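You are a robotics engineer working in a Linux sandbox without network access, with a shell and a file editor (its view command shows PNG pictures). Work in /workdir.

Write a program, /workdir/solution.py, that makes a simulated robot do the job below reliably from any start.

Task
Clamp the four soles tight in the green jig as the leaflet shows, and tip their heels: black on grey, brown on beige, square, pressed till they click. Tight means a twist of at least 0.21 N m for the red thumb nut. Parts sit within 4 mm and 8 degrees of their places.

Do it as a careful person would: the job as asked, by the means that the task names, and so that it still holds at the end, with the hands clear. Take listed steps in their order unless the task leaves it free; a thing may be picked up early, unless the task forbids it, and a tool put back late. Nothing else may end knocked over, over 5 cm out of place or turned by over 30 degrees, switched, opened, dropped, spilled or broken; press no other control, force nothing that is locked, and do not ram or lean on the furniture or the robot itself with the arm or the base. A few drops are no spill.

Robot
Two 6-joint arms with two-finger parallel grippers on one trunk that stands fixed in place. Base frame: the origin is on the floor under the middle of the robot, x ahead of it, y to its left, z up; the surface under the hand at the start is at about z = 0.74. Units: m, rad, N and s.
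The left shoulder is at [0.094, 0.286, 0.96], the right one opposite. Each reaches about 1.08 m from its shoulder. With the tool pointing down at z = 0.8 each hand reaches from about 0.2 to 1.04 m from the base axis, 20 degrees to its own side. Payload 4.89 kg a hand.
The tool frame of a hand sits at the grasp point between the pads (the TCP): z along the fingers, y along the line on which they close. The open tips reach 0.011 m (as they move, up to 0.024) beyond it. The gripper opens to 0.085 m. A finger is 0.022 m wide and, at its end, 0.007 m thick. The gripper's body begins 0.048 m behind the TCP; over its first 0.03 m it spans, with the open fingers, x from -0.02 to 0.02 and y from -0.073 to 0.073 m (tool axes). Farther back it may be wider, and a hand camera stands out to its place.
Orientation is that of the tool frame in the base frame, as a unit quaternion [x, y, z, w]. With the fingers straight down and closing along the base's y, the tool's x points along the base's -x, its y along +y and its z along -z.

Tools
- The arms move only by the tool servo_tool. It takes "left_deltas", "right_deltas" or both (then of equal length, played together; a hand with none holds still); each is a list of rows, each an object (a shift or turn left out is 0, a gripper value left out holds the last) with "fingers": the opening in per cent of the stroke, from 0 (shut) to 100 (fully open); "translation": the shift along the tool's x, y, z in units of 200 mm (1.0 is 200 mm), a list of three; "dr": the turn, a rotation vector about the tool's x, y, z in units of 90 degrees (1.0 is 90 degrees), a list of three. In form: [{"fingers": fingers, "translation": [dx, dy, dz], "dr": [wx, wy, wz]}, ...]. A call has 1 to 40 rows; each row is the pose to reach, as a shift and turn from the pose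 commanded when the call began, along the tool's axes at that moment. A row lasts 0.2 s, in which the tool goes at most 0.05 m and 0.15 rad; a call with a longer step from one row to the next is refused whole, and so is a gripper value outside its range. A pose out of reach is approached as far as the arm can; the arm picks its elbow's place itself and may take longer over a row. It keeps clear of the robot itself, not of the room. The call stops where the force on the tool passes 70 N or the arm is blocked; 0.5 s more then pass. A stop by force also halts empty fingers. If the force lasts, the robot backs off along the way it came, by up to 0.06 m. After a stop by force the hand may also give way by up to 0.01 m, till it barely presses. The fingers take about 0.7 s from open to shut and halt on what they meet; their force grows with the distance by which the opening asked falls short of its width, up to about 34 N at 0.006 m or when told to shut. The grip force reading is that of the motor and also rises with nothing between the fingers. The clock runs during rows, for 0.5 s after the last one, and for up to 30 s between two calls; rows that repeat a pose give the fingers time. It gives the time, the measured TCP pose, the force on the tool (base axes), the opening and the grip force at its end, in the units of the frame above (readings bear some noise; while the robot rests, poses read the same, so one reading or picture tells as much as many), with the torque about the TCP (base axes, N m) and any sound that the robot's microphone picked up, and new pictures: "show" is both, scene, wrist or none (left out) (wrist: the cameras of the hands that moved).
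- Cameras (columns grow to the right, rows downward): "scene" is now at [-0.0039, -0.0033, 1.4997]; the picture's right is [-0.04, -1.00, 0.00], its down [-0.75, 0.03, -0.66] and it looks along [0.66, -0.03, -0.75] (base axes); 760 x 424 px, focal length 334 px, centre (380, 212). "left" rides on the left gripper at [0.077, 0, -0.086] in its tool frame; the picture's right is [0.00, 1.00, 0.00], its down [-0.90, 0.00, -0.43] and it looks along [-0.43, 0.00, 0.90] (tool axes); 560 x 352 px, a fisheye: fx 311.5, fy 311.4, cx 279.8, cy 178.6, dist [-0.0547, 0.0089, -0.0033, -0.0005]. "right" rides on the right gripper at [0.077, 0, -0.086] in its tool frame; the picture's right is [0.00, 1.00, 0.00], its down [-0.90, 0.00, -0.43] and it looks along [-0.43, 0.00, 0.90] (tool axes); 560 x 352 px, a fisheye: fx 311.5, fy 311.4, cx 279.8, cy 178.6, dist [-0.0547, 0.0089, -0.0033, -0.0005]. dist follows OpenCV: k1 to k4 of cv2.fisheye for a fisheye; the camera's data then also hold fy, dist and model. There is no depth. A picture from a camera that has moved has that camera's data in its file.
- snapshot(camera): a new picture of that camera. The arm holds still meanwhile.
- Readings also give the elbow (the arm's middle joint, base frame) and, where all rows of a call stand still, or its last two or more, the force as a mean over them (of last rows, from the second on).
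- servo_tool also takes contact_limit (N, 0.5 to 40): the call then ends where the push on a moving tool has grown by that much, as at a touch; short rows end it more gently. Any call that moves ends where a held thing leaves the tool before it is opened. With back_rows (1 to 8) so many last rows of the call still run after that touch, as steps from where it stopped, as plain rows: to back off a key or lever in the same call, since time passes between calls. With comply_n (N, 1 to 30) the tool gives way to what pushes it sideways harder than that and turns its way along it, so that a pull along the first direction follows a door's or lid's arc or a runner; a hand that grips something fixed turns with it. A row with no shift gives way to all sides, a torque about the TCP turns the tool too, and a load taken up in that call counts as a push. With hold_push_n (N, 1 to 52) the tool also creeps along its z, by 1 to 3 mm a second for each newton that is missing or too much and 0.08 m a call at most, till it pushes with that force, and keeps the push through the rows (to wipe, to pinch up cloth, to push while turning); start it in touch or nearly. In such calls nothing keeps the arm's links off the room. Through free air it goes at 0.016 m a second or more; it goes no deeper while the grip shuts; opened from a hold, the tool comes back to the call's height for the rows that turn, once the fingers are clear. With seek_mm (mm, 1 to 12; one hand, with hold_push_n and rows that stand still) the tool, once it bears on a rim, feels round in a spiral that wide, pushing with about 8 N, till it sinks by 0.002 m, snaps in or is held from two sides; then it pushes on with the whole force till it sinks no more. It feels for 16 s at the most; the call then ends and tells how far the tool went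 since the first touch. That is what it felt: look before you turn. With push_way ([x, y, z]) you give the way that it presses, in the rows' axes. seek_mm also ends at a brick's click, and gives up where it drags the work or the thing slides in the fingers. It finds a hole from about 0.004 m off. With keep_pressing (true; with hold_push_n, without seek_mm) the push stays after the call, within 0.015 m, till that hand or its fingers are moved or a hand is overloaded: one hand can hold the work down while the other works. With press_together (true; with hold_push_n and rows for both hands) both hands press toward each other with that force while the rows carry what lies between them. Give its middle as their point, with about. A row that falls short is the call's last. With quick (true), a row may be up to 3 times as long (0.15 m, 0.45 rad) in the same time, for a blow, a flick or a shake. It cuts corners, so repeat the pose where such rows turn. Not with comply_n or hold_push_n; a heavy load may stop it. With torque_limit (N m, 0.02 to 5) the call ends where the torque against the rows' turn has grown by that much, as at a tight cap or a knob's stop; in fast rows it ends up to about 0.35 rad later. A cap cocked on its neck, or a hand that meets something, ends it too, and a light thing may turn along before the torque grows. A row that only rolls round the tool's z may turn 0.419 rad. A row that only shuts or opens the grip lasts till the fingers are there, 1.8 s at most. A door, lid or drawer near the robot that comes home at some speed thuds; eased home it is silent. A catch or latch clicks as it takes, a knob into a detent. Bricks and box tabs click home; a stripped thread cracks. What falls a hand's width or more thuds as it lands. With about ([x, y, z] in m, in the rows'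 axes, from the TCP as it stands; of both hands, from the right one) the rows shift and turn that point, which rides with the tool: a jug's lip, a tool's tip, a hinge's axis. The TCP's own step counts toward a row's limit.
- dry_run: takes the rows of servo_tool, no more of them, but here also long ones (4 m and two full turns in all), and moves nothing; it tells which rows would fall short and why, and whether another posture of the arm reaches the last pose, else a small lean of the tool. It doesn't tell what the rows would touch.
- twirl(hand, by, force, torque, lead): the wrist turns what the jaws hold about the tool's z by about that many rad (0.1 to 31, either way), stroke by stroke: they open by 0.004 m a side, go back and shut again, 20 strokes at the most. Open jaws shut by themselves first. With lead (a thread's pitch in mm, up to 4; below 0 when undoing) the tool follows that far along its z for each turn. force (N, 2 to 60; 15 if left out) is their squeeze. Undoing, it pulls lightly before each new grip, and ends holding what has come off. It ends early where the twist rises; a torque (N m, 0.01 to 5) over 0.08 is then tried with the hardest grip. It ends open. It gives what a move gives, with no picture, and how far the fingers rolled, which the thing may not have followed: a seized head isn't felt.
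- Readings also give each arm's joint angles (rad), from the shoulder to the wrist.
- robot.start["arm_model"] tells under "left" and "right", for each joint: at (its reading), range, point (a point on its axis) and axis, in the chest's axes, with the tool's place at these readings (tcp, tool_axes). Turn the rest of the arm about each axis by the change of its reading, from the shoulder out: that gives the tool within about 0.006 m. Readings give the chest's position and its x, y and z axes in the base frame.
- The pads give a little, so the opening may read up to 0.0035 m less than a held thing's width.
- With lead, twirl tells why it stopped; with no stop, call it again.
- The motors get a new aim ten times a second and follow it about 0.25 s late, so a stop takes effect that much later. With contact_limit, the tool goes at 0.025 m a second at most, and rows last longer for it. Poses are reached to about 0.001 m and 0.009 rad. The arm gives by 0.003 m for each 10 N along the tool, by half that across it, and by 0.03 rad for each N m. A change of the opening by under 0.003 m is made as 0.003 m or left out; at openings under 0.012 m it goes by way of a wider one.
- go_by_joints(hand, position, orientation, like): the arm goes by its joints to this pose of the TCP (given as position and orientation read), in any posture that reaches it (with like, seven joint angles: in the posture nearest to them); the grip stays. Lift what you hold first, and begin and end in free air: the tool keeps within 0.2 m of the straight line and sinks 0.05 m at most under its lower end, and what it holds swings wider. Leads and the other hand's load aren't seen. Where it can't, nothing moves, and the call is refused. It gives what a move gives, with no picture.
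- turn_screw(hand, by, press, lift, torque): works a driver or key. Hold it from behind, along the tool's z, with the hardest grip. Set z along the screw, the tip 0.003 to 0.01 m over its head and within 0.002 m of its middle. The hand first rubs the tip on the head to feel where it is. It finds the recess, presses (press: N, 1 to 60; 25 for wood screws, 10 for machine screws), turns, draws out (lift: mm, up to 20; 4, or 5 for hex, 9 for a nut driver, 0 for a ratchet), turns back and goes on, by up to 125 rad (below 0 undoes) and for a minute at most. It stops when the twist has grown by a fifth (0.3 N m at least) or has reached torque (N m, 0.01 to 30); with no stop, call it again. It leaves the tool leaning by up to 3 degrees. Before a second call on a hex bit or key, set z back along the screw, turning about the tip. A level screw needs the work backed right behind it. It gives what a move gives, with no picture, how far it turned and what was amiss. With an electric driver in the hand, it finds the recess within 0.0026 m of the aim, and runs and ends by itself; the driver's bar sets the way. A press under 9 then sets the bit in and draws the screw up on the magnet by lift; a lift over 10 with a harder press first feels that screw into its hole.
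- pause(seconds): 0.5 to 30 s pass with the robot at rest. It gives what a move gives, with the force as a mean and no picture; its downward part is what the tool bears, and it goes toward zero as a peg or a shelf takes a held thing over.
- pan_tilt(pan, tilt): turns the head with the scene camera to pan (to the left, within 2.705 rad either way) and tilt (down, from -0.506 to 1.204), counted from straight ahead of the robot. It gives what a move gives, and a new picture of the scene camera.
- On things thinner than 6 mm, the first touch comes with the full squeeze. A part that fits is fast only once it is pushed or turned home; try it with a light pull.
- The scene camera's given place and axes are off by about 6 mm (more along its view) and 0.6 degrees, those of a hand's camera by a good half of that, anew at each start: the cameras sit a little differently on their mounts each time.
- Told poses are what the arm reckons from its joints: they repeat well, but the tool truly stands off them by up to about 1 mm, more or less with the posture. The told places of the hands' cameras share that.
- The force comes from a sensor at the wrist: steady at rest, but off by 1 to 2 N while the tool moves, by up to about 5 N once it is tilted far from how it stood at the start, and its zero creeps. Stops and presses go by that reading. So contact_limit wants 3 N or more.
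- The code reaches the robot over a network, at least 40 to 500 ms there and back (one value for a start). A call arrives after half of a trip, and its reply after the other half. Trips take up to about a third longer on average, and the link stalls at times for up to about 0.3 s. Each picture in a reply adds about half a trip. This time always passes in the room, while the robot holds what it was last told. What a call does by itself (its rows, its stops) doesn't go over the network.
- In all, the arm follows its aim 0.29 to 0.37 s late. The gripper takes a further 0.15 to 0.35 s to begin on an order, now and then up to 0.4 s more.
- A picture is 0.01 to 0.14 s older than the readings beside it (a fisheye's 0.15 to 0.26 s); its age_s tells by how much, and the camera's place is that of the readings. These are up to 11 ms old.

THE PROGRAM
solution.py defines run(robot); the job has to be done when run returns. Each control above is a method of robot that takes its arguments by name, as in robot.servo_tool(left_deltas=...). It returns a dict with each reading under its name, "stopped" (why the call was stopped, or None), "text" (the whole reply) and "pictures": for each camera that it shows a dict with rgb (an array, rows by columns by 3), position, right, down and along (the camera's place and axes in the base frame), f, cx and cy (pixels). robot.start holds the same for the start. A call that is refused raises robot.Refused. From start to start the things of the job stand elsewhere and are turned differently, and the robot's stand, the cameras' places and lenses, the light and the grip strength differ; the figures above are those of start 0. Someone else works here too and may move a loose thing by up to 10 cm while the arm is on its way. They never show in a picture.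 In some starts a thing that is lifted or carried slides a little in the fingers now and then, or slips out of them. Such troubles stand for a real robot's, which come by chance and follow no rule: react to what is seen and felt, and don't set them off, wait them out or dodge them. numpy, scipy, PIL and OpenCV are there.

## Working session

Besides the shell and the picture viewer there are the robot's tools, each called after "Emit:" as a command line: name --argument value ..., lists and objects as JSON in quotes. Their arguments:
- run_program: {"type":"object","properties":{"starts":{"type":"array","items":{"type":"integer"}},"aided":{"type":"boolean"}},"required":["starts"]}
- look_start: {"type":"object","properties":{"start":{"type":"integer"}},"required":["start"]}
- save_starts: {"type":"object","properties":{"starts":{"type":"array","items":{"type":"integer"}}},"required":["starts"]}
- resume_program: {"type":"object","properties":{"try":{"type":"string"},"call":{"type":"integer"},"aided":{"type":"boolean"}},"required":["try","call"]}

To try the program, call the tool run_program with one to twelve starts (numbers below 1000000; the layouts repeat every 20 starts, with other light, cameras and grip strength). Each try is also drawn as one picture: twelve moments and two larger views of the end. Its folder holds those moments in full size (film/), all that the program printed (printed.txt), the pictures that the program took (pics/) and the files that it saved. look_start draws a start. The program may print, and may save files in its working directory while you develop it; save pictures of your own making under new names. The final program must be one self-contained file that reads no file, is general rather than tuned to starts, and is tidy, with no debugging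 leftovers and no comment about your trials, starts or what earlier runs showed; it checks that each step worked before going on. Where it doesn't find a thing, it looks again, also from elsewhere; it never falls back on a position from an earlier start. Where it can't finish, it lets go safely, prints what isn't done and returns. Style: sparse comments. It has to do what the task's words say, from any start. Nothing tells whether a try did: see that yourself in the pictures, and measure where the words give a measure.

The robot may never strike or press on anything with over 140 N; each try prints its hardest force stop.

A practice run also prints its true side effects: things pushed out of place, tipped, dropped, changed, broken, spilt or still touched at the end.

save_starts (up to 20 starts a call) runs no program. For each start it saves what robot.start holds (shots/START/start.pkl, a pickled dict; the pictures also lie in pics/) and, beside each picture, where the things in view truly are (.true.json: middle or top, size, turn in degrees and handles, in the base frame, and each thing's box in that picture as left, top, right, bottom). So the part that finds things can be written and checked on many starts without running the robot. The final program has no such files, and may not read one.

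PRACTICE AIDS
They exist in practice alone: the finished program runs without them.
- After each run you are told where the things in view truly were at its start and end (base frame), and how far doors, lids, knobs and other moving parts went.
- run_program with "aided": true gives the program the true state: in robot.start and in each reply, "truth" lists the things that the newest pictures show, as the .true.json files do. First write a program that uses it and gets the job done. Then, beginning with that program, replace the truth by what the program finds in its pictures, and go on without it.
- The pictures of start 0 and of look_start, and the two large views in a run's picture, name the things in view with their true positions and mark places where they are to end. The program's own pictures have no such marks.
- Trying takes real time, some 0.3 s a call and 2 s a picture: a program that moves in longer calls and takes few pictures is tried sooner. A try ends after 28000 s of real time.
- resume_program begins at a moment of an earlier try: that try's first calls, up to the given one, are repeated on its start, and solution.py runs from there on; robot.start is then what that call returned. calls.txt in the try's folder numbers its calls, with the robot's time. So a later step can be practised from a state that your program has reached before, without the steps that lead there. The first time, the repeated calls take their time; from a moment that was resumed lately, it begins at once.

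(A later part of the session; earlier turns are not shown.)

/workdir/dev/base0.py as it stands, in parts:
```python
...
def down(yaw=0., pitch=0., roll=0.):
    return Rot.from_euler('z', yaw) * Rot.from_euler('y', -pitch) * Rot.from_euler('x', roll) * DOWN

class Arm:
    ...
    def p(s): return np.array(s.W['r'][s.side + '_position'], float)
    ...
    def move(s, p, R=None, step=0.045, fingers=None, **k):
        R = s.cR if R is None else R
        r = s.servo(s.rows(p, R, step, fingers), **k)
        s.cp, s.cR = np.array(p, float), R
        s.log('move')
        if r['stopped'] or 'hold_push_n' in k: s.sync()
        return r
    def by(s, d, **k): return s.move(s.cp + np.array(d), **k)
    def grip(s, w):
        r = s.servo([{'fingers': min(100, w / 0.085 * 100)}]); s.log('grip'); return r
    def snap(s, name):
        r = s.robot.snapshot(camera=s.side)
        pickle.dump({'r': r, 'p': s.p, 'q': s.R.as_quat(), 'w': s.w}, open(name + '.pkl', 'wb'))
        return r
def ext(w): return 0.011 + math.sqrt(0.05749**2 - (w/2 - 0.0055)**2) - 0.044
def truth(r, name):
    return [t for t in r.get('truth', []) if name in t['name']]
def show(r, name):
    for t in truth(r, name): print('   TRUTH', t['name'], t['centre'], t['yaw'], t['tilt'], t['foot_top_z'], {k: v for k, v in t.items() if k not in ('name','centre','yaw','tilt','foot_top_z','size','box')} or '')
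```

Emit:
run_program --starts '[0]' --aided true

```text
start 0: the program ran to its end; ended at 236 s after 198 calls; force stops 1, the hardest at 70 N; side effects: none; picture: runs/006_start0/film.png
truly, at the start (base frame, m): left grey sandal sole middle [0.618, 0.263, 0.763], turned -178.0 degrees; right grey sandal sole middle [0.618, -0.263, 0.763], turned 179.0 degrees; left beige sandal sole middle [0.618, 0.369, 0.763], turned 179.0 degrees; right beige sandal sole middle [0.561, -0.402, 0.763], turned 180.0 degrees; clamp bar middle [0.792, 0.123, 0.747], turned 90.0 degrees; red thumb nut middle [0.814, 0.35, 0.749], turned -23.0 degrees; red thumb nut middle [0.628, 0.453, 0.749], turned 167.0 degrees; black peg tip middle [0.806, -0.231, 0.748], turned 64.0 degrees; black peg tip middle [0.862, -0.427, 0.748], turned -114.0 degrees; brown peg tip middle [0.904, -0.268, 0.748], turned -102.0 degrees; brown peg tip middle [0.571, -0.046, 0.76], turned 11.0 degrees; tip holder middle [0.832, -0.319, 0.753], turned -86.0 degrees; water coupling middle [0.645, 0.525, 0.772], turned 90.0 degrees; seat core middle [0.55, 0.525, 0.748], turned -90.0 degrees; copper sprue bush middle [0.7, 0.525, 0.762], turned -90.0 degrees; cavity block middle [0.55, 0.602, 0.766], turned -90.0 degrees
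truly, at the end (base frame, m): left grey sandal sole middle [0.618, 0.263, 0.763], turned -178.0 degrees; right grey sandal sole middle [0.618, -0.263, 0.763], turned 179.0 degrees; left beige sandal sole middle [0.618, 0.369, 0.763], turned 179.0 degrees; right beige sandal sole middle [0.567, -0.389, 0.763], turned 176.0 degrees; clamp bar middle [0.792, 0.123, 0.747], turned 90.0 degrees; red thumb nut middle [0.814, 0.35, 0.749], turned -23.0 degrees; red thumb nut middle [0.628, 0.453, 0.749], turned 167.0 degrees; black peg tip middle [0.806, -0.231, 0.748], turned 64.0 degrees; black peg tip middle [0.862, -0.427, 0.748], turned -114.0 degrees; brown peg tip middle [0.571, -0.046, 0.76], turned 11.0 degrees; tip holder middle [0.832, -0.319, 0.753], turned -86.0 degrees; water coupling middle [0.645, 0.525, 0.772], turned 90.0 degrees; seat core middle [0.55, 0.525, 0.748], turned -90.0 degrees; copper sprue bush middle [0.7, 0.525, 0.762], turned -90.0 degrees; cavity block middle [0.55, 0.602, 0.766], turned -90.0 degrees; guide pillar middle [0.765, 0.525, 0.792], turned -90.0 degrees
off 0.105 h 0.038 w 0.0112 tipz 36.8 dz 0.0 F 1.4 | lifted w 0.0112 dF [ 0.5  0.6 -0.6] dT [-0.07 -0.03 -0.02] tilt 7 7 [0.739, 0.818] [0.739, 0.818] yaw 180.0 -180.0
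off 0.105 h 0.028 w 0.0109 tipz 26.9 dz 0.1 F 0.9 | lifted w 0.0109 dF [ 0.2  0.2 -0.8] dT [-0.02 -0.05 -0.02] tilt 1 1 [0.768, 0.817] [0.769, 0.817] yaw 180.0 180.0
off 0.105 h 0.015 w 0.0109 tipz 20.4 dz 6.9 F 2.9 | lifted w 0.0109 dF [ 0.6  0.3 -1.1] dT [-0.04  0.02 -0.01] tilt 1 1 [0.768, 0.816] [0.769, 0.816] yaw 180.0 180.0
off 0.105 h 0.0 w 0.0313 tipz 4.4 dz -0.3 F 0.7 | lifted w 0.0304 dF [-0.9  0.4 -0.9] dT [-0.04 -0.08 -0.04] tilt 8 8 [0.74, 0.819] [0.738, 0.819] yaw 180.0 180.0
off 0.09 h 0.0 w 0.0332 tipz 3.9 dz 4.0 F 10.9 | lifted w 0.0295 dF [ 0.3  0.1 -1.5] dT [-0.02  0.04  0.03] tilt 7 6 [0.739, 0.814] [0.739, 0.813] yaw -180.0 174.0
off 0.075 h 0.0 w 0.0347 tipz 3.3 dz 3.4 F 7.6 | lifted w 0.0329 dF [ 0.2 -0.7 -1.1] dT [ 0.1  -0.03 -0.03] tilt 2 2 [0.764, 0.816] [0.764, 0.817] yaw 174.0 175.0
off 0.062 h 0.0 w 0.0341 tipz 1.1 dz 1.0 F 4.9 | lifted w 0.0329 dF [ 1.1 -0.6 -1.4] dT [ 0.07  0.11 -0.02] tilt 8 8 [0.741, 0.825] [0.741, 0.825] yaw 175.0 175.0
off 0.05 h 0.0 w 0.0341 tipz 1.5 dz 1.3 F 5.9 | lifted w 0.0341 dF [ 0.7 -0.1 -1.2] dT [ 0.01  0.06 -0.02] tilt 0 0 [0.768, 0.815] [0.768, 0.815] yaw 174.0 175.0
off 0.04 h 0.0 w 0.0341 tipz 1.4 dz 1.4 F 6.6 | lifted w 0.0341 dF [-0.3  0.7 -1.1] dT [-0.1  -0.06 -0.03] tilt 0 0 [0.768, 0.814] [0.768, 0.815] yaw 175.0 175.0
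off 0.03 h 0.0 w 0.0353 tipz -0.4 dz 1.2 F 7.1 | lifted w 0.0347 dF [-0.2  0.  -1.5] dT [-0.01 -0.06 -0.01] tilt 0 0 [0.768, 0.814] [0.768, 0.815] yaw 175.0 175.0
off 0.02 h 0 w 0.0415 tipz 0.3 dz 1.1 F 7.8 | lifted w 0.0412 dF [-0.3 -0.5 -1. ] dT [ 0.09 -0.03 -0.01] tilt 0 0 [0.768, 0.814] [0.767, 0.815] yaw 175.0 175.0
off 0.01 h 0 w 0.0484 tipz -0.1 dz 3.3 F 10.2 | lifted w 0.048 dF [-0.5  0.3 -0.9] dT [-0.06 -0.07 -0.01] tilt 0 0 [0.766, 0.813] [0.767, 0.813] yaw 175.0 176.0
off -0.005 h 0 w 0.0539 tipz -0.2 dz 5.4 F 13.9 | lifted w 0.0524 dF [ 0.  -0.5 -1.7] dT [0.07 0.02 0.  ] tilt 0 0 [0.764, 0.81] [0.764, 0.811] yaw 176.0 176.0
off -0.03 h 0 w 0.0595 tipz -0.5 dz 3.3 F 10.8 | lifted w 0.0577 dF [ 0.   0.  -0.9] dT [-0.01  0.03  0.  ] tilt 0 0 [0.765, 0.811] [0.766, 0.812] yaw 176.0 176.0
```

```bash
cd /workdir
cat dev/base0.py > solution.py; cat >> solution.py <<'E'

def run(robot):
    W = {'r': robot.start}
    L, R = Arm(robot, 'left', W), Arm(robot, 'right', W)
    yaw = math.radians(11)
    R.move([0.571, -0.046, 0.84], down(yaw), fingers=35)
    R.move([0.571, -0.046, 0.7854], step=0.02)
    R.grip(0.0)
    R.by([0, 0, 0.04], step=0.02)
    R.move([0.43, -0.25, 0.81], down())
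    R.move([0.43, -0.25, 0.777])
    R.by([0, 0, -0.012], step=0.001, contact_limit=3)
    R.grip(0.03)
    R.by([0, 0, 0.08])
    for A, c, yaw, y, name in ((R, (0.618, -0.263), -1, 0.0475, 'right grey'), (R, (0.561, -0.402), 0, -0.1425, 'right beige'), (L, (0.618, 0.263), 2, 0.1425, 'left grey'), (L, (0.618, 0.369), -1, -0.0475, 'left beige')):
        yaw = math.radians(yaw)
        g = np.array(c) + 0.04 * np.array([math.cos(yaw), math.sin(yaw)])
        A.move([*g, 0.86], down(yaw), fingers=60)
        A.move([*g, 0.74 + ext(0.034) + 0.001], step=0.03)
        A.grip(0.0)
        A.by([0, 0, 0.08], step=0.03)
        show(A.move([0.659, y, A.cp[2]], down(), step=0.03), name)
        A.move([0.659, y, 0.752 + ext(0.034) + 0.014], step=0.02)
        A.by([0, 0, -0.02], step=0.002, contact_limit=5)
        A.grip(0.044)
        show(A.by([0, 0, 0.09]), name)
        if 'beige' in name: A.move([0.6, 0.35 if A is L else -0.35, 0.95])
    L.move([0.792, 0.123, 0.85], down(math.pi/2), fingers=42); L.snap('b0')
    L.move([0.792, 0.123, 0.79], step=0.02)
    L.move([0.792, 0.123, 0.74 + ext(0.024) + 0.002], step=0.003, contact_limit=4)
    L.grip(0)
    L.by([0, 0, 0.01], step=0.01)
    L.by([-0.01, 0, 0.06], step=0.02); show(L.snap('b3'), 'bar')
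    L.move([0.657, 0.0, L.cp[2]], step=0.02); show(L.snap('b4'), 'bar')
    L.move([0.657, 0.0, 0.794 + ext(0.024) + 0.003 + 0.003], step=0.02); show(L.snap('b5'), 'bar')
    L.by([0, 0, -0.04], step=0.002, contact_limit=6); show(L.snap('b6'), 'bar')
    L.grip(0.035)
    L.by([0, 0, 0.1]); r = L.snap('b7'); show(r, 'bar'); show(r, 'leaflet'); show(r, 'sole')
E
```

```text
(no output)
```

Emit:
run_program --starts '[0]' --aided true

```text
start 0: the program ran to its end; ended at 104 s after 64 calls; force stops 0; side effects: none; picture: runs/007_start0/film.png
truly, at the start (base frame, m): left grey sandal sole middle [0.618, 0.263, 0.763], turned -178.0 degrees; right grey sandal sole middle [0.618, -0.263, 0.763], turned 179.0 degrees; left beige sandal sole middle [0.618, 0.369, 0.763], turned 179.0 degrees; right beige sandal sole middle [0.561, -0.402, 0.763], turned 180.0 degrees; clamp bar middle [0.792, 0.123, 0.747], turned 90.0 degrees; red thumb nut middle [0.814, 0.35, 0.749], turned -23.0 degrees; red thumb nut middle [0.628, 0.453, 0.749], turned 167.0 degrees; black peg tip middle [0.806, -0.231, 0.748], turned 64.0 degrees; black peg tip middle [0.862, -0.427, 0.748], turned -114.0 degrees; brown peg tip middle [0.904, -0.268, 0.748], turned -102.0 degrees; brown peg tip middle [0.571, -0.046, 0.76], turned 11.0 degrees; tip holder middle [0.832, -0.319, 0.753], turned -86.0 degrees; water coupling middle [0.645, 0.525, 0.772], turned 90.0 degrees; seat core middle [0.55, 0.525, 0.748], turned -90.0 degrees; copper sprue bush middle [0.7, 0.525, 0.762], turned -90.0 degrees; cavity block middle [0.55, 0.602, 0.766], turned -90.0 degrees
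truly, at the end (base frame, m): left grey sandal sole middle [0.635, 0.266, 0.746], turned -169.0 degrees; right grey sandal sole middle [0.618, 0.028, 0.781], turned 170.0 degrees; left beige sandal sole middle [0.563, -0.043, 0.776], turned 178.0 degrees; right beige sandal sole middle [0.559, -0.139, 0.776], turned 180.0 degrees; clamp bar middle [0.655, 0.001, 0.798], turned 88.0 degrees; red thumb nut middle [0.814, 0.35, 0.749], turned -23.0 degrees; black peg tip middle [0.806, -0.231, 0.748], turned 64.0 degrees; black peg tip middle [0.862, -0.427, 0.748], turned -114.0 degrees; brown peg tip middle [0.904, -0.268, 0.748], turned -102.0 degrees; brown peg tip middle [0.428, -0.163, 0.745], turned 141.0 degrees; tipping leaflet middle [0.924, 0.009, 0.873], turned -89.0 degrees; tip holder middle [0.832, -0.319, 0.753], turned -86.0 degrees
99  0.3501 0.9493] err [-1.   0.1 -0.7] rot [-0.004 -0.    -0.   ] t 83.2 F [ 0.7  0.2 -1. ] T [-0.01  0.1  -0.02] w 0.0437 g 0.1  
l move p [0.7919 0.1232 0.8498] err [-0.1  0.2 -0.2] rot [ 0.     0.    -0.001] t 86.3 F [ 0.   0.3 -0.3] T [-0.04  0.01 -0.02] w 0.0357 g 0.1  
l move p [0.7918 0.1234 0.79  ] err [-0.2  0.4  0. ] rot [ 0.     0.    -0.003] t 87.8 F [ 0.  -0.2 -0.1] T [0.04 0.   0.01] w 0.0357 g 0.1  
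l move p [0.7921 0.1232 0.7657] err [ 0.1  0.2 -0.4] rot [-0.    -0.003 -0.003] t 90.1 F [-0.5 -0.1  0. ] T [ 0.   -0.06  0.02] w 0.0357 g 0.0  
l grip p [0.7921 0.1231 0.7658] err [ 0.1  0.1 -0.3] rot [ 0.     0.    -0.003] t 91.7 F [-0.5  0.2 -0.4] T [-0.04  0.02  0.01] w 0.0239 g 33.2  
l move p [0.7919 0.1234 0.7765] err [-0.1  0.4  0.4] rot [-0.    -0.003 -0.003] t 92.8 F [-0.1 -0.2 -3.2] T [ 0.04  0.01 -0.02] w 0.0239 g 33.8  
l move p [0.7818 0.1228 0.836 ] err [-0.2 -0.2 -0.1] rot [ 0.     0.    -0.003] t 94.3 F [ 0.4  0.1 -3.6] T [ 0.01  0.05 -0.02] w 0.0239 g 33.4  
   TRUTH clamp bar [0.782, 0.122, 0.817] 90.0 0 [0.81, 0.824] 
l move p [0.6571 0.0004 0.8361] err [ 0.1  0.4 -0. ] rot [-0.    -0.003 -0.003] t 97.0 F [ 0.6  0.4 -3. ] T [-0.04  0.11  0.  ] w 0.0239 g 34.0  
   TRUTH clamp bar [0.657, 0.0, 0.817] 89.0 3 [0.799, 0.834] 
l move p [0.6573 0.0001 0.8243] err [0.3 0.1 0.2] rot [-0.    -0.003 -0.003] t 98.2 F [ 0.1  0.8 -2.5] T [0.03 0.03 0.03] w 0.0239 g 33.5  
   TRUTH clamp bar [0.658, 0.0, 0.805] 89.0 3 [0.788, 0.822] 
l move p [ 0.6566 -0.      0.8109] err [-0.4 -0.  26.8] rot [ 0.006 -0.003 -0.007] t 101.0 F [-1.9  0.7 -1.6] T [ 0.17 -0.07  0.12] w 0.0239 g 33.5 stopped in row 10 (left hand): the force on the tool changed by as muc 
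   TRUTH clamp bar [0.657, 0.001, 0.799] 89.0 7 [0.77, 0.828] 
l grip p [ 0.6566 -0.0001  0.8113] err [ 0.  -0.1  0.4] rot [-0.006 -0.     0.008] t 102.6 F [ 0.5 -0.2  0.1] T [ 0.04  0.08 -0.01] w 0.0353 g 0.0  
l move p [0.6569 0.0007 0.9117] err [0.3 0.7 0.8] rot [-0.007 -0.001  0.008] t 103.9 F [-0.1  0.1 -0.6] T [-0.02 -0.01 -0.01] w 0.0357 g 0.0  
   TRUTH clamp bar [0.655, 0.001, 0.798] 88.0 10 [0.77, 0.826] 
   TRUTH tipping leaflet [0.924, 0.009, 0.873] -89.0 0 [0.74, 1.005] 
   TRUTH left grey sandal sole [0.635, 0.266, 0.746] -169.0 170 [0.701, 0.79] 
   TRUTH right grey sandal sole [0.618, 0.028, 0.781] 170.0 3 [0.751, 0.812] 
   TRUTH left beige sandal sole [0.563, -0.043, 0.776] 178.0 1 [0.751, 0.801] 
   TRUTH right beige sandal sole [0.559, -0.139, 0.776] 180.0 0 [0.752, 0.799]
```

```bash
cd /workdir; D=$(ls -d runs/*|tail -1); cat $D/printed.txt | cut -c1-250 | sed -n 10,52p | sed 's/rot \[[^]]*\]//'
```

```text
r move p [ 0.6585 -0.2651  0.8593] err [ 0.5 -1.4 -0.7]  t 15.2 F [-0.6 -0.6  0.5] T [ 0.07 -0.09  0.  ] w 0.0508 g 0.1  
r move p [ 0.6579 -0.2643  0.7633] err [-0.1 -0.6 -1. ]  t 16.8 F [-0.5 -0.8  0.8] T [ 0.11 -0.07  0.02] w 0.0508 g 0.0  
r grip p [ 0.6576 -0.2647  0.7654] err [-0.4 -1.   1.1]  t 18.7 F [-2.4  0.1  6. ] T [ 0.05 -0.19 -0.08] w 0.0344 g 30.4  
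r move p [ 0.6575 -0.2647  0.8442] err [-0.5 -1.  -0.1]  t 20.0 F [-0.5 -0.5 -0.8] T [ 0.07 -0.09  0.  ] w 0.0344 g 29.4  
r move p [0.6601 0.0467 0.8438] err [ 1.1 -0.8 -0.5]  t 22.9 F [ 0.3 -0.7 -0.5] T [0.1  0.   0.01] w 0.0344 g 29.3  
   TRUTH right grey sandal sole [0.621, 0.047, 0.842] -180.0 0 [0.818, 0.865] 
r move p [0.6601 0.0465 0.7895] err [ 1.1 -1.   0.2]  t 24.2 F [-0.2 -0.4 -0.1] T [ 0.05 -0.04  0.02] w 0.0344 g 29.9  
r move p [0.6592 0.0468 0.7826] err [ 0.2 -0.7 13.3]  t 26.2 F [-2.  -0.8  0.8] T [ 0.12 -0.07  0.02] w 0.0344 g 29.4 stopped in row 7 (right hand): the force on the tool changed by as muc 
r grip p [0.6604 0.0471 0.7828] err [1.2 0.3 0.2]  t 27.5 F [ 0.3 -0.4 -0.3] T [ 0.12 -0.04  0.02] w 0.0453 g 2.6  
r move p [0.6595 0.0459 0.873 ] err [ 0.3 -0.9  0.4]  t 29.4 F [-0.6 -0.8 -0.8] T [ 0.12 -0.09  0.  ] w 0.044 g 0.0 stopped in row 3 (right hand): the held thing left the tool; the comma 
   TRUTH right grey sandal sole [0.632, 0.04, 0.784] 174.0 21 [0.747, 0.821] 
r move p [ 0.6014 -0.4028  0.861 ] err [ 0.4 -0.8  1. ]  t 32.3 F [-0.4 -0.8  0.4] T [ 0.1  -0.04 -0.01] w 0.0508 g 0.1  
r move p [ 0.6022 -0.4037  0.7691] err [ 1.2 -1.7  4.8]  t 33.9 F [ 0.4 -4.  11.1] T [-0.33 -0.03  0.04] w 0.0521 g 3.6  
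r grip p [ 0.6034 -0.4039  0.7764] err [ 2.4 -1.9 12.1]  t 36.2 F [-1.9 -3.9 28.7] T [-0.75  0.13  0.15] w 0.0236 g 31.7  
r move p [ 0.601  -0.4016  0.838 ] err [-0.   0.4 -6.3]  t 37.3 F [0.1 0.  0. ] T [ 0.   -0.01 -0.01] w 0.0155 g 5.3 stopped in row 3 (right hand): the held thing left the tool; the comma 
r move p [ 0.6585 -0.1427  0.8383] err [-0.5 -0.2  0.3]  t 39.8 F [-1.3 -3.3  0.9] T [-0.09 -0.06  0.44] w 0.0121 g 33.5  
   TRUTH right beige sandal sole [0.562, -0.154, 0.784] -173.0 15 [0.736, 0.831] 
r move p [ 0.6604 -0.1441  0.7986] err [ 1.4 -1.6  9.3]  t 41.2 F [-3.6 -7.8 21.4] T [-0.18 -0.34  0.02] w 0.0105 g 33.7  
r move p [ 0.6591 -0.1419  0.7959] err [ 0.1  0.6 26.6]  t 42.5 F [-0.9 -0.3  1.1] T [ 0.03 -0.08  0.  ] w 0.0109 g 33.6 stopped in row 3 (right hand): the force on the tool changed by as muc 
r grip p [ 0.6593 -0.143   0.7958] err [ 0.2 -1.1 -0.1]  t 44.0 F [-0.4 -0.1  0.6] T [ 0.01 -0.05  0.  ] w 0.044 g 0.0  
r move p [ 0.6592 -0.1422  0.8863] err [ 0.1 -0.3  0.4]  t 45.2 F [-0.9 -1.2  0.3] T [ 0.17 -0.14  0.  ] w 0.044 g 0.1  
   TRUTH right beige sandal sole [0.559, -0.139, 0.776] 180.0 0 [0.752, 0.799] 
r move p [ 0.6019 -0.3511  0.9504] err [ 1.9 -1.1  0.4]  t 47.2 F [-1.3 -1.5  0.5] T [ 0.19 -0.17  0.01] w 0.044 g 0.1  
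l move p [0.6571 0.2634 0.8601] err [-0.9 -1.   0.1]  t 49.3 F [-0.3  0.3 -0.1] T [-0.04 -0.03  0.  ] w 0.0512 g 0.0  
l move p [0.6574 0.2635 0.7641] err [-0.6 -0.9 -0.2]  t 50.8 F [0.  0.3 0.1] T [-0.07  0.03  0.01] w 0.0512 g 0.0  
l grip p [0.6571 0.2634 0.7654] err [-0.9 -1.   1.1]  t 52.7 F [-0.6 -2.4  2.8] T [-0.05  0.03  0.04] w 0.0347 g 30.4  
l move p [0.6576 0.2633 0.8448] err [-0.4 -1.1  0.5]  t 54.7 F [ 0.4  0.1 -1.1] T [-0.02  0.04 -0.01] w 0.0344 g 29.2  
l move p [0.6587 0.1415 0.8443] err [-0.3 -1.  -0. ]  t 56.4 F [ 0.   0.6 -1. ] T [-0.09 -0.01 -0.01] w 0.0344 g 29.3  
   TRUTH left grey sandal sole [0.617, 0.141, 0.834] 180.0 13 [0.782, 0.886] 
l move p [0.6586 0.1418 0.7894] err [-0.4 -0.7  0.1]  t 57.7 F [0.1 0.5 0.9] T [-0.04  0.26 -0.06] w 0.0344 g 29.1  
l move p [0.6585 0.142  0.7826] err [-0.5 -0.5 13.3]  t 59.7 F [ 0.   0.1 -0.8] T [ 0.01 -0.01  0.01] w 0.0344 g 29.4 stopped in row 7 (left hand): the force on the tool changed by as much 
l grip p [0.6584 0.1419 0.783 ] err [-0.1 -0.1  0.4]  t 61.0 F [-0.2 -0.1 -0.7] T [ 0.   -0.02  0.  ] w 0.0453 g 2.7  
l move p [0.6577 0.1423 0.8727] err [-0.8  0.3  0.1]  t 62.3 F [ 0.4  0.2 -1.3] T [-0.01  0.04  0.  ] w 0.045 g 2.5  
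   TRUTH left grey sandal sole [0.618, 0.142, 0.845] -179.0 35 [0.754, 0.936] 
l move p [0.6567 0.3674 0.8606] err [-1.3 -0.9  0.6]  t 65.1 F [-0.1  0.  -0.1] T [0. 0. 0.] w 0.0508 g 0.1  
l move p [0.658  0.3682 0.7646] err [ 0.  -0.1  0.3]  t 67.5 F [ 0.5 -0.2 -0.4] T [-0.04  0.09  0.  ] w 0.0508 g 0.1  
l grip p [0.6578 0.3681 0.7663] err [-0.2 -0.2  2. ]  t 69.4 F [-1.  -0.7  2.4] T [0.09 0.01 0.02] w 0.0347 g 29.0  
l move p [0.6573 0.3683 0.8452] err [-0.7 -0.   0.9]  t 70.7 F [-0.2  0.  -1.7] T [ 0.01 -0.05 -0.02] w 0.0347 g 29.2  
l move p [ 0.659  -0.048   0.8444] err [ 0.  -0.5  0.1]  t 74.5 F [-0.2  0.5 -1.1] T [-0.06 -0.04 -0.01] w 0.0347 g 28.4  
   TRUTH left beige sandal sole [0.619, -0.048, 0.841] 180.0 0 [0.818, 0.864] 
l move p [ 0.6595 -0.0474  0.7888] err [ 0.5  0.1 -0.5]  t 75.8 F [ 0.   0.1 -1.3] T [-0.02 -0.03 -0.01] w 0.0347 g 28.8  
l move p [ 0.6591 -0.0476  0.7813] err [ 0.1 -0.1 12. ]  t 77.8 F [0.  0.4 0.1] T [-0.03  0.18 -0.03] w 0.0344 g 29.0 stopped in row 7 (left hand): the force on the tool changed by as much 
l grip p [ 0.6599 -0.0476  0.7812] err [ 0.8  0.  -0.1]  t 79.1 F [ 0.4 -0.4 -0.4] T [0.03 0.06 0.  ] w 0.0456 g 2.7  
```

View /workdir/runs/007_start0/film.png

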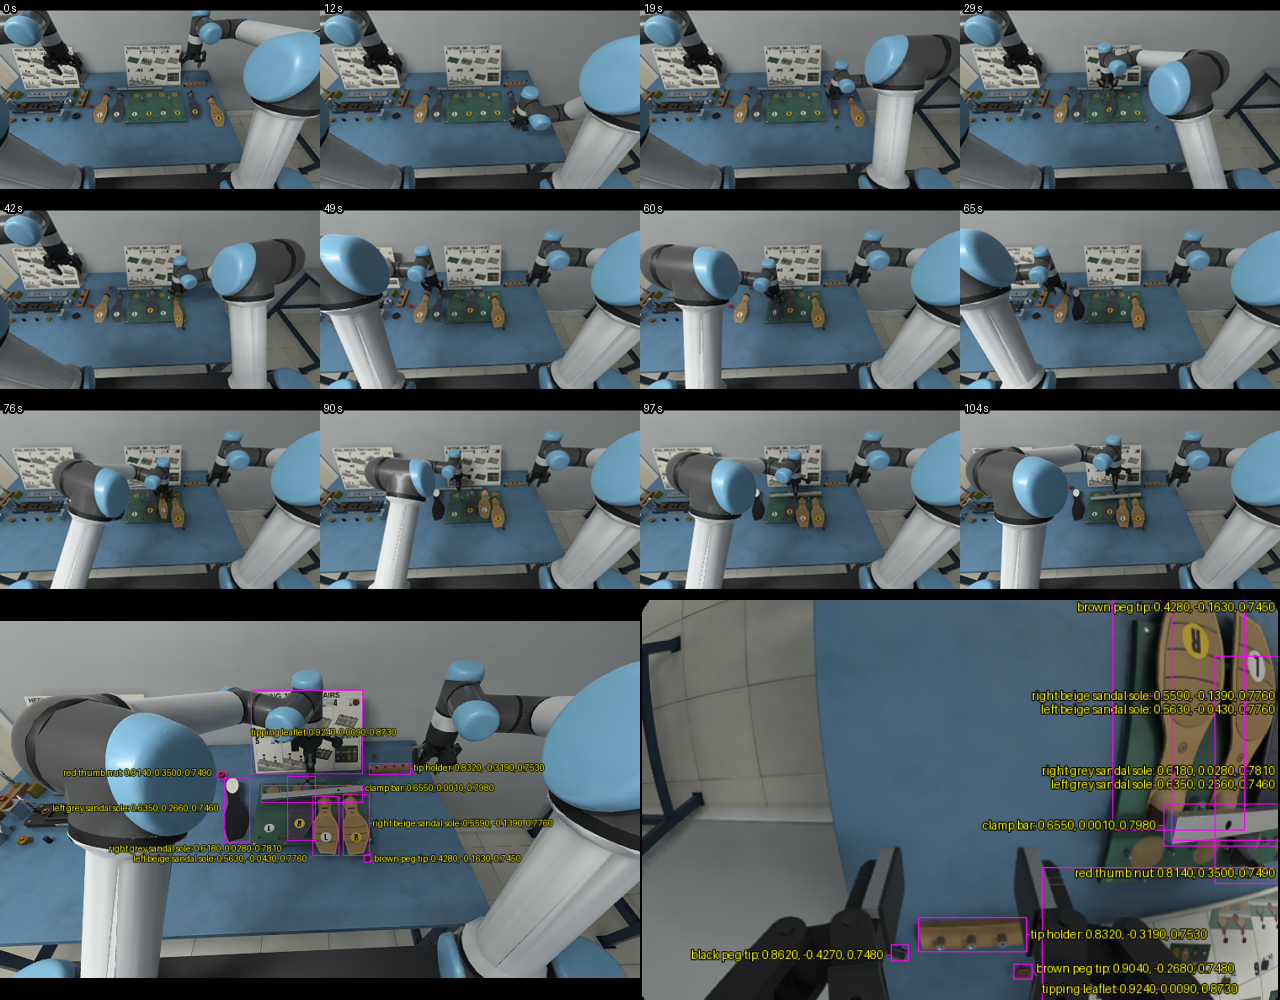

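```bash
cd /workdir
cat dev/base0.py > solution.py; cat >> solution.py <<'E'

def run(robot):
    W = {'r': robot.start}
    L, R = Arm(robot, 'left', W), Arm(robot, 'right', W)
    log = L.log; L.log = lambda w: None
    A = L
    t = truth(robot.start, 'left grey')[0]
    if abs(t['centre'][1] - 0.263) < 0.001:
        for w in (0.045, 0.075):
            for x in (0.645, 0.641, 0.637, 0.633):
                A.move([x, 0.1425, 0.83], down(), fingers=w / 0.085 * 100)
                A.move([x, 0.1425, 0.805])
                r = A.move([x, 0.1425, 0.752 + ext(w) - 0.002], step=0.003, contact_limit=4)
                print('w', w, 'x', x, 'tip height', round((A.p[2] - ext(w) - 0.752) * 1000, 1))
                A.by([0, 0, 0.05])
    def rel(name):
        t = min(truth(W['r'], name) or truth(A.snap('x'), name), key=lambda t: np.linalg.norm(np.array(t['centre']) - A.p))
        return f"{np.round((np.array(t['centre']) - A.p) * 1000)} y{t['yaw']:.0f} t{t['tilt']} w{A.w * 1000:.1f}"
    def shuttle(name, p, n=10):
        A.by([0, 0, 0.07], step=0.02); A.snap('x'); print(name, 'lift', rel(name))
        z = A.cp[2]
        for i in range(n):
            r = A.move([p[0], p[1] - 0.2 * (i % 2), z], step=0.03)
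            print('   ', i, r['t'], rel(name), (r['stopped'] or '')[:60])
            if A.w < 0.005: break
    yaw = math.radians(t['yaw'] - 180)
    g = np.array(t['centre'][:2]) + 0.018 * np.array([math.cos(yaw), math.sin(yaw)])
    A.move([*g, 0.86], down(yaw), fingers=95)
    A.move([*g, 0.74 + ext(0.045) + 0.002], step=0.03)
    A.grip(0); z = A.cp[2]
    shuttle('left grey', (g[0] - 0.2, g[1]))
    A.snap('held')
    A.move([*A.cp[:2], z + 0.002], step=0.02); A.grip(0.085); A.by([0, 0, 0.1])
    t = min(truth(robot.start, 'red thumb'), key=lambda t: t['centre'][0])
    A.move([*t['centre'][:2], 0.86], down(), fingers=55)
    A.move([*t['centre'][:2], 0.74 + ext(0.03) + 0.004], step=0.03)
    A.grip(0); z = A.cp[2]
    shuttle('red thumb', (g[0] - 0.1, g[1] + 0.1))
    A.move([0.4, 0.4, A.cp[2]]); A.move([*A.cp[:2], z + 0.002], step=0.02); A.grip(0.05); A.by([0, 0, 0.1])
    t = truth(robot.start, 'clamp bar')[0]
    A.move([*t['centre'][:2], 0.86], down(math.radians(t['yaw'] % 180)), fingers=40)
    A.move([*t['centre'][:2], 0.74 + ext(0.024) + 0.002], step=0.02)
    A.grip(0)
    shuttle('clamp bar', (t['centre'][0] - 0.12, 0.2))
E
```

```text
(no output)
```

Emit:
run_program --starts '[0,3,17]' --aided true

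```text
start 0: the program ran to its end; ended at 153 s after 85 calls; force stops 0; side effects: jig bar is still touched; picture: runs/008_start0/film.png
truly, at the start (base frame, m): left grey sandal sole middle [0.618, 0.263, 0.763], turned -178.0 degrees; right grey sandal sole middle [0.618, -0.263, 0.763], turned 179.0 degrees; left beige sandal sole middle [0.618, 0.369, 0.763], turned 179.0 degrees; right beige sandal sole middle [0.561, -0.402, 0.763], turned 180.0 degrees; clamp bar middle [0.792, 0.123, 0.747], turned 90.0 degrees; red thumb nut middle [0.814, 0.35, 0.749], turned -23.0 degrees; red thumb nut middle [0.628, 0.453, 0.749], turned 167.0 degrees; black peg tip middle [0.806, -0.231, 0.748], turned 64.0 degrees; black peg tip middle [0.862, -0.427, 0.748], turned -114.0 degrees; brown peg tip middle [0.904, -0.268, 0.748], turned -102.0 degrees; brown peg tip middle [0.571, -0.046, 0.76], turned 11.0 degrees; tip holder middle [0.832, -0.319, 0.753], turned -86.0 degrees; water coupling middle [0.645, 0.525, 0.772], turned 90.0 degrees; seat core middle [0.55, 0.525, 0.748], turned -90.0 degrees; copper sprue bush middle [0.7, 0.525, 0.762], turned -90.0 degrees; cavity block middle [0.55, 0.602, 0.766], turned -90.0 degrees
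truly, at the end (base frame, m): left grey sandal sole middle [0.419, 0.069, 0.777], turned 179.0 degrees; right grey sandal sole middle [0.618, -0.263, 0.763], turned 179.0 degrees; left beige sandal sole middle [0.618, 0.369, 0.763], turned 179.0 degrees; right beige sandal sole middle [0.561, -0.402, 0.763], turned 180.0 degrees; clamp bar middle [0.672, -0.001, 0.815], turned 90.0 degrees; red thumb nut middle [0.814, 0.35, 0.749], turned -23.0 degrees; red thumb nut middle [0.4, 0.399, 0.749], turned 166.0 degrees; black peg tip middle [0.806, -0.231, 0.748], turned 64.0 degrees; black peg tip middle [0.862, -0.427, 0.748], turned -114.0 degrees; brown peg tip middle [0.904, -0.268, 0.748], turned -102.0 degrees; brown peg tip middle [0.571, -0.046, 0.76], turned 11.0 degrees; tipping leaflet middle [0.924, 0.009, 0.873], turned -89.0 degrees; tip holder middle [0.832, -0.319, 0.753], turned -86.0 degrees
w 0.045 x 0.645 tip height -0.1
w 0.045 x 0.641 tip height -0.2
w 0.045 x 0.637 tip height -0.0
w 0.045 x 0.633 tip height -0.2
w 0.075 x 0.645 tip height 25.5
w 0.075 x 0.641 tip height 13.4
w 0.075 x 0.637 tip height -0.2
w 0.075 x 0.633 tip height -0.2
left grey lift [-17.  -1.  -5.] y-179 t0 w42.5
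    0 62.0 [-18.  -2.  -4.] y-179 t0 w42.5 
    1 64.1 [-18.  -2.  -4.] y-179 t0 w42.5 
    2 66.3 [-18.  -2.  -4.] y-179 t0 w42.5 
    3 68.4 [-18.  -2.  -4.] y-179 t0 w42.5 
    4 70.5 [-17.  -2.  -4.] y-179 t0 w42.5 
    5 72.6 [-17.  -1.  -5.] y-179 t0 w42.5 
    6 74.7 [-18.  -2.  -4.] y-179 t0 w42.5 
    7 76.9 [-17.  -2.  -4.] y-179 t0 w42.5 
    8 79.0 [-18.  -2.  -4.] y-179 t0 w42.5 
    9 81.1 [-18.  -2.  -4.] y-179 t0 w42.5 
red thumb lift [ -1.   0. -19.] y167 t0 w29.1
    0 98.3 [ -1.  -0. -20.] y167 t0 w29.1 
    1 100.4 [ -1.   0. -19.] y167 t0 w29.1 
    2 102.5 [ -1.   1. -20.] y167 t0 w29.1 
    3 104.7 [ -1.   0. -19.] y167 t0 w29.1 
    4 106.8 [ -1.  -1. -19.] y167 t0 w29.1 
    5 108.9 [ -1.  -1. -20.] y167 t0 w29.1 
    6 111.0 [ -1.   0. -19.] y167 t0 w29.1 
    7 113.2 [ -1.  -0. -19.] y167 t0 w29.1 
    8 115.3 [ -0.  -1. -19.] y167 t0 w29.1 
    9 117.4 [ -1.   0. -20.] y167 t0 w29.1 
clamp bar lift [  1.   0. -19.] y90 t0 w23.9
    0 133.5 [  0.  -0. -18.] y90 t0 w23.9 
    1 135.6 [ -0.  -1. -19.] y90 t0 w23.9 
    2 137.7 [  0.   0. -21.] y90 t0 w23.9 
    3 139.8 [  1.  -0. -21.] y90 t0 w23.9 
    4 142.0 [  0.   0. -20.] y90 t0 w23.9 
    5 144.1 [  0.  -0. -21.] y90 t0 w23.9 
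    6 146.2 [  1.   0. -21.] y90 t0 w23.9 
    7 148.3 [  0.  -1. -21.] y90 t0 w23.9 
    8 150.4 [  1.   0. -21.] y90 t0 w23.9 
    9 152.6 [ -0.  -0. -21.] y90 t0 w23.9

start 3: the program ran to its end; ended at 116 s after 53 calls; force stops 0; side effects: jig bar is still touched; picture: runs/008_start3/film.png
truly, at the start (base frame, m): left grey sandal sole middle [0.631, 0.213, 0.763], turned -180.0 degrees; right grey sandal sole middle [0.641, -0.312, 0.763], turned 180.0 degrees; left beige sandal sole middle [0.639, 0.343, 0.763], turned 172.0 degrees; right beige sandal sole middle [0.569, -0.444, 0.763], turned 175.0 degrees; clamp bar middle [0.791, -0.04, 0.747], turned -89.0 degrees; red thumb nut middle [0.952, 0.238, 0.749], turned 81.0 degrees; red thumb nut middle [0.829, 0.229, 0.749], turned 104.0 degrees; black peg tip middle [0.602, -0.157, 0.76], turned 102.0 degrees; black peg tip middle [0.869, -0.347, 0.748], turned 81.0 degrees; brown peg tip middle [0.772, -0.398, 0.748], turned 6.0 degrees; brown peg tip middle [0.887, -0.459, 0.748], turned 27.0 degrees
truly, at the end (base frame, m): left grey sandal sole middle [0.432, 0.013, 0.777], turned 179.0 degrees; right grey sandal sole middle [0.641, -0.312, 0.763], turned 180.0 degrees; left beige sandal sole middle [0.639, 0.343, 0.763], turned 172.0 degrees; right beige sandal sole middle [0.569, -0.444, 0.763], turned 175.0 degrees; clamp bar middle [0.671, 0.0, 0.817], turned -89.0 degrees; red thumb nut middle [0.952, 0.238, 0.749], turned 81.0 degrees; red thumb nut middle [0.4, 0.4, 0.749], turned 105.0 degrees; black peg tip middle [0.602, -0.157, 0.76], turned 102.0 degrees; black peg tip middle [0.869, -0.347, 0.748], turned 81.0 degrees; tipping leaflet middle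 [0.932, -0.046, 0.873], turned -92.0 degrees; tip holder middle [0.805, -0.365, 0.753], turned -90.0 degrees
left grey lift [-16.  -1.  -3.] y-180 t0 w44.8
    0 11.4 [-17.  -1.  -3.] y-180 t0 w44.8 
    1 13.8 [-16.  -1.  -3.] y-180 t0 w44.8 
    2 16.1 [-16.  -1.  -3.] y-180 t0 w44.8 
    3 18.5 [-17.  -1.  -3.] y-180 t0 w44.8 
    4 20.9 [-16.  -1.  -3.] y-180 t0 w44.8 
    5 23.4 [-16.  -1.  -3.] y-180 t0 w44.8 
    6 25.7 [-16.  -1.  -3.] y-180 t0 w44.8 
    7 28.1 [-17.  -1.  -3.] y-180 t0 w44.8 
    8 30.4 [-17.  -1.  -3.] y-180 t0 w44.8 
    9 32.8 [-16.  -1.  -3.] y-180 t0 w44.8 
red thumb lift [  0.  -0. -18.] y104 t0 w28.8
    0 52.0 [  1.  -0. -18.] y105 t0 w28.8 
    1 54.4 [  0.  -0. -18.] y104 t0 w28.8 
    2 56.8 [  0.  -0. -19.] y105 t0 w28.8 
    3 59.2 [  1.   0. -18.] y104 t0 w28.8 
    4 61.6 [  1.  -1. -18.] y105 t0 w28.8 
    5 64.0 [  1.  -0. -18.] y105 t0 w28.8 
    6 66.5 [  1.  -0. -18.] y105 t0 w28.8 
    7 68.8 [  0.   0. -18.] y105 t0 w28.8 
    8 71.2 [  1.  -1. -18.] y105 t0 w28.8 
    9 73.6 [  0.   0. -19.] y105 t0 w28.8 
clamp bar lift [ -0.  -0. -19.] y-89 t0 w24.0
    0 93.9 [ -0.  -0. -19.] y-89 t0 w24.0 
    1 96.3 [ -1.   0. -19.] y-89 t0 w24.0 
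    2 98.7 [ -0.  -0. -19.] y-89 t0 w24.0 
    3 101.1 [  0.   0. -19.] y-89 t0 w24.0 
    4 103.5 [  0.   1. -19.] y-89 t0 w24.0 
    5 105.9 [  0.  -0. -20.] y-89 t0 w24.0 
    6 108.2 [  0.   0. -20.] y-89 t0 w24.0 
    7 110.6 [  0.   0. -19.] y-89 t0 w24.0 
    8 113.0 [  0.   1. -19.] y-89 t0 w24.0 
    9 115.4 [  0.  -0. -20.] y-89 t0 w24.0

start 17: the program ran to its end; ended at 123 s after 53 calls; force stops 0; side effects: jig bar is still touched; picture: runs/008_start17/film.png
truly, at the start (base frame, m): left grey sandal sole middle [0.62, 0.319, 0.763], turned 179.0 degrees; right grey sandal sole middle [0.606, -0.212, 0.763], turned 179.0 degrees; left beige sandal sole middle [0.575, 0.447, 0.763], turned 176.0 degrees; right beige sandal sole middle [0.557, -0.347, 0.763], turned 179.0 degrees; clamp bar middle [0.801, 0.074, 0.747], turned -87.0 degrees; red thumb nut middle [0.782, 0.396, 0.749], turned 11.0 degrees; red thumb nut middle [0.893, 0.466, 0.749], turned -102.0 degrees; black peg tip middle [0.861, -0.394, 0.748], turned -47.0 degrees; black peg tip middle [0.854, -0.289, 0.748], turned 4.0 degrees; brown peg tip middle [0.81, -0.037, 0.762], turned -19.0 degrees; brown peg tip middle [0.599, 0.015, 0.76], turned 132.0 degrees; seat core middle [0.55, 0.575, 0.748], turned -90.0 degrees; water coupling middle [0.645, 0.575, 0.772], turned 90.0 degrees; tip holder middle [0.805, -0.265, 0.753], turned -90.0 degrees; cavity block middle [0.55, 0.652, 0.766], turned -90.0 degrees; copper sprue bush middle [0.7, 0.575, 0.762], turned -90.0 degrees
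truly, at the end (base frame, m): left grey sandal sole middle [0.421, 0.124, 0.777], turned 176.0 degrees; right grey sandal sole middle [0.606, -0.212, 0.763], turned 179.0 degrees; left beige sandal sole middle [0.575, 0.447, 0.763], turned 176.0 degrees; right beige sandal sole middle [0.557, -0.347, 0.763], turned 179.0 degrees; clamp bar middle [0.681, 0.0, 0.817], turned -87.0 degrees; red thumb nut middle [0.401, 0.4, 0.749], turned 13.0 degrees; red thumb nut middle [0.893, 0.466, 0.749], turned -102.0 degrees; black peg tip middle [0.861, -0.394, 0.748], turned -47.0 degrees; brown peg tip middle [0.799, -0.035, 0.748], turned -27.0 degrees; brown peg tip middle [0.599, 0.015, 0.76], turned 132.0 degrees; tipping leaflet middle [0.937, 0.05, 0.873], turned -90.0 degrees; tip holder middle [0.805, -0.265, 0.753], turned -90.0 degrees
left grey lift [-17.  -0.  -4.] y179 t0 w43.3
    0 12.2 [-17.  -0.  -4.] y179 t0 w43.3 
    1 14.7 [-17.  -0.  -4.] y179 t0 w43.3 
    2 17.2 [-17.  -0.  -4.] y179 t0 w43.3 
    3 19.8 [-17.   0.  -3.] y179 t0 w43.3 
    4 22.4 [-18.  -0.  -4.] y179 t0 w43.3 
    5 24.9 [-17.  -0.  -4.] y179 t0 w43.3 
    6 27.5 [-18.  -1.  -4.] y179 t0 w43.3 
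    7 30.1 [-17.  -0.  -4.] y179 t0 w43.3 
    8 32.6 [-18.  -1.  -4.] y179 t0 w43.3 
    9 35.1 [-17.  -0.  -4.] y179 t0 w43.3 
red thumb lift [ -1.  -0. -18.] y11 t0 w29.3
    0 56.1 [ -0.   0. -18.] y11 t0 w29.3 
    1 58.6 [ -0.  -0. -19.] y11 t0 w29.3 
    2 61.2 [ -0.  -0. -19.] y11 t0 w29.3 
    3 63.8 [ -1.  -0. -19.] y11 t0 w29.3 
    4 66.3 [ -1.   0. -18.] y11 t0 w29.3 
    5 68.9 [ -1.   1. -19.] y11 t0 w29.3 
    6 71.5 [ -0.  -0. -18.] y11 t0 w29.3 
    7 74.1 [ -1.  -0. -19.] y11 t0 w29.3 
    8 76.7 [ -1.   0. -18.] y11 t0 w29.3 
    9 79.2 [ -1.  -0. -18.] y11 t0 w29.3 
clamp bar lift [ -0.   0. -19.] y-87 t0 w23.9
    0 99.7 [ -0.   1. -19.] y-87 t0 w23.9 
    1 102.2 [  0.   0. -20.] y-87 t0 w23.9 
    2 104.7 [ -0.   0. -19.] y-87 t0 w23.9 
    3 107.2 [  0.   0. -20.] y-87 t0 w23.9 
    4 109.9 [ -0.   1. -20.] y-87 t0 w23.9 
    5 112.5 [ -0.   1. -20.] y-87 t0 w23.9 
    6 115.1 [ -0.   1. -19.] y-87 t0 w23.9 
    7 117.8 [  0.   1. -19.] y-87 t0 w23.9 
    8 120.4 [ -0.  -0. -20.] y-87 t0 w23.9 
    9 122.9 [ -0.   0. -19.] y-87 t0 w23.9
```

```bash
cd /workdir
cat dev/base0.py > solution.py; cat >> solution.py <<'E'

def run(robot):
    W = {'r': robot.start}
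    L, R = Arm(robot, 'left', W), Arm(robot, 'right', W)
    yaw = math.radians(11)
    R.move([0.571, -0.046, 0.84], down(yaw), fingers=35)
    R.move([0.571, -0.046, 0.7854], step=0.02)
    R.grip(0.0)
    R.by([0, 0, 0.04], step=0.02)
    R.move([0.43, -0.25, 0.81], down())
    R.move([0.43, -0.25, 0.777])
    R.by([0, 0, -0.012], step=0.001, contact_limit=3)
    R.grip(0.03)
    R.by([0, 0, 0.08])
    for A, c, yaw, y, name in ((R, (0.618, -0.263), -1, 0.0475, 'right grey'), (R, (0.561, -0.402), 0, -0.1425, 'right beige'), (L, (0.618, 0.263), 2, 0.1425, 'left grey'), (L, (0.618, 0.369), -1, -0.0475, 'left beige')):
        yaw = math.radians(yaw)
        g = np.array(c) + 0.016 * np.array([math.cos(yaw), math.sin(yaw)])
        A.move([*g, 0.86], down(yaw), fingers=98)
        A.move([*g, 0.74 + ext(0.045) + 0.002], step=0.03)
        A.grip(0.0)
        A.by([0, 0, 0.08], step=0.03)
        show(A.move([0.635, y, A.cp[2]], down(), step=0.03), name); A.snap('sole_' + name.replace(' ', '_') + '_held')
        A.move([0.635, y, 0.752 + ext(0.045) + 0.016], step=0.02)
        A.by([0, 0, -0.02], step=0.002, contact_limit=5)
        A.grip(0.08)
        show(A.by([0, 0, 0.09]), name)
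        if 'beige' in name: A.move([0.6, 0.35 if A is L else -0.35, 0.95])
    L.move([0.792, 0.123, 0.85], down(math.pi/2), fingers=42); L.snap('b0')
    L.move([0.792, 0.123, 0.79], step=0.02)
    L.move([0.792, 0.123, 0.74 + ext(0.024) + 0.002], step=0.003, contact_limit=4)
    L.grip(0)
    L.by([0, 0, 0.01], step=0.01)
    L.by([-0.01, 0, 0.06], step=0.02); show(L.snap('b3'), 'bar')
    L.move([0.657, 0.0, L.cp[2]], step=0.02); show(L.snap('b4'), 'bar')
    L.move([0.657, 0.0, 0.794 + ext(0.024) + 0.003 + 0.003], step=0.02); show(L.snap('b5'), 'bar')
    L.by([0, 0, -0.04], step=0.002, contact_limit=6); show(L.snap('b6'), 'bar')
    L.grip(0.035)
    L.by([0, 0, 0.1]); r = L.snap('b7'); show(r, 'bar'); show(r, 'leaflet'); show(r, 'sole')
E
```

```text
(no output)
```

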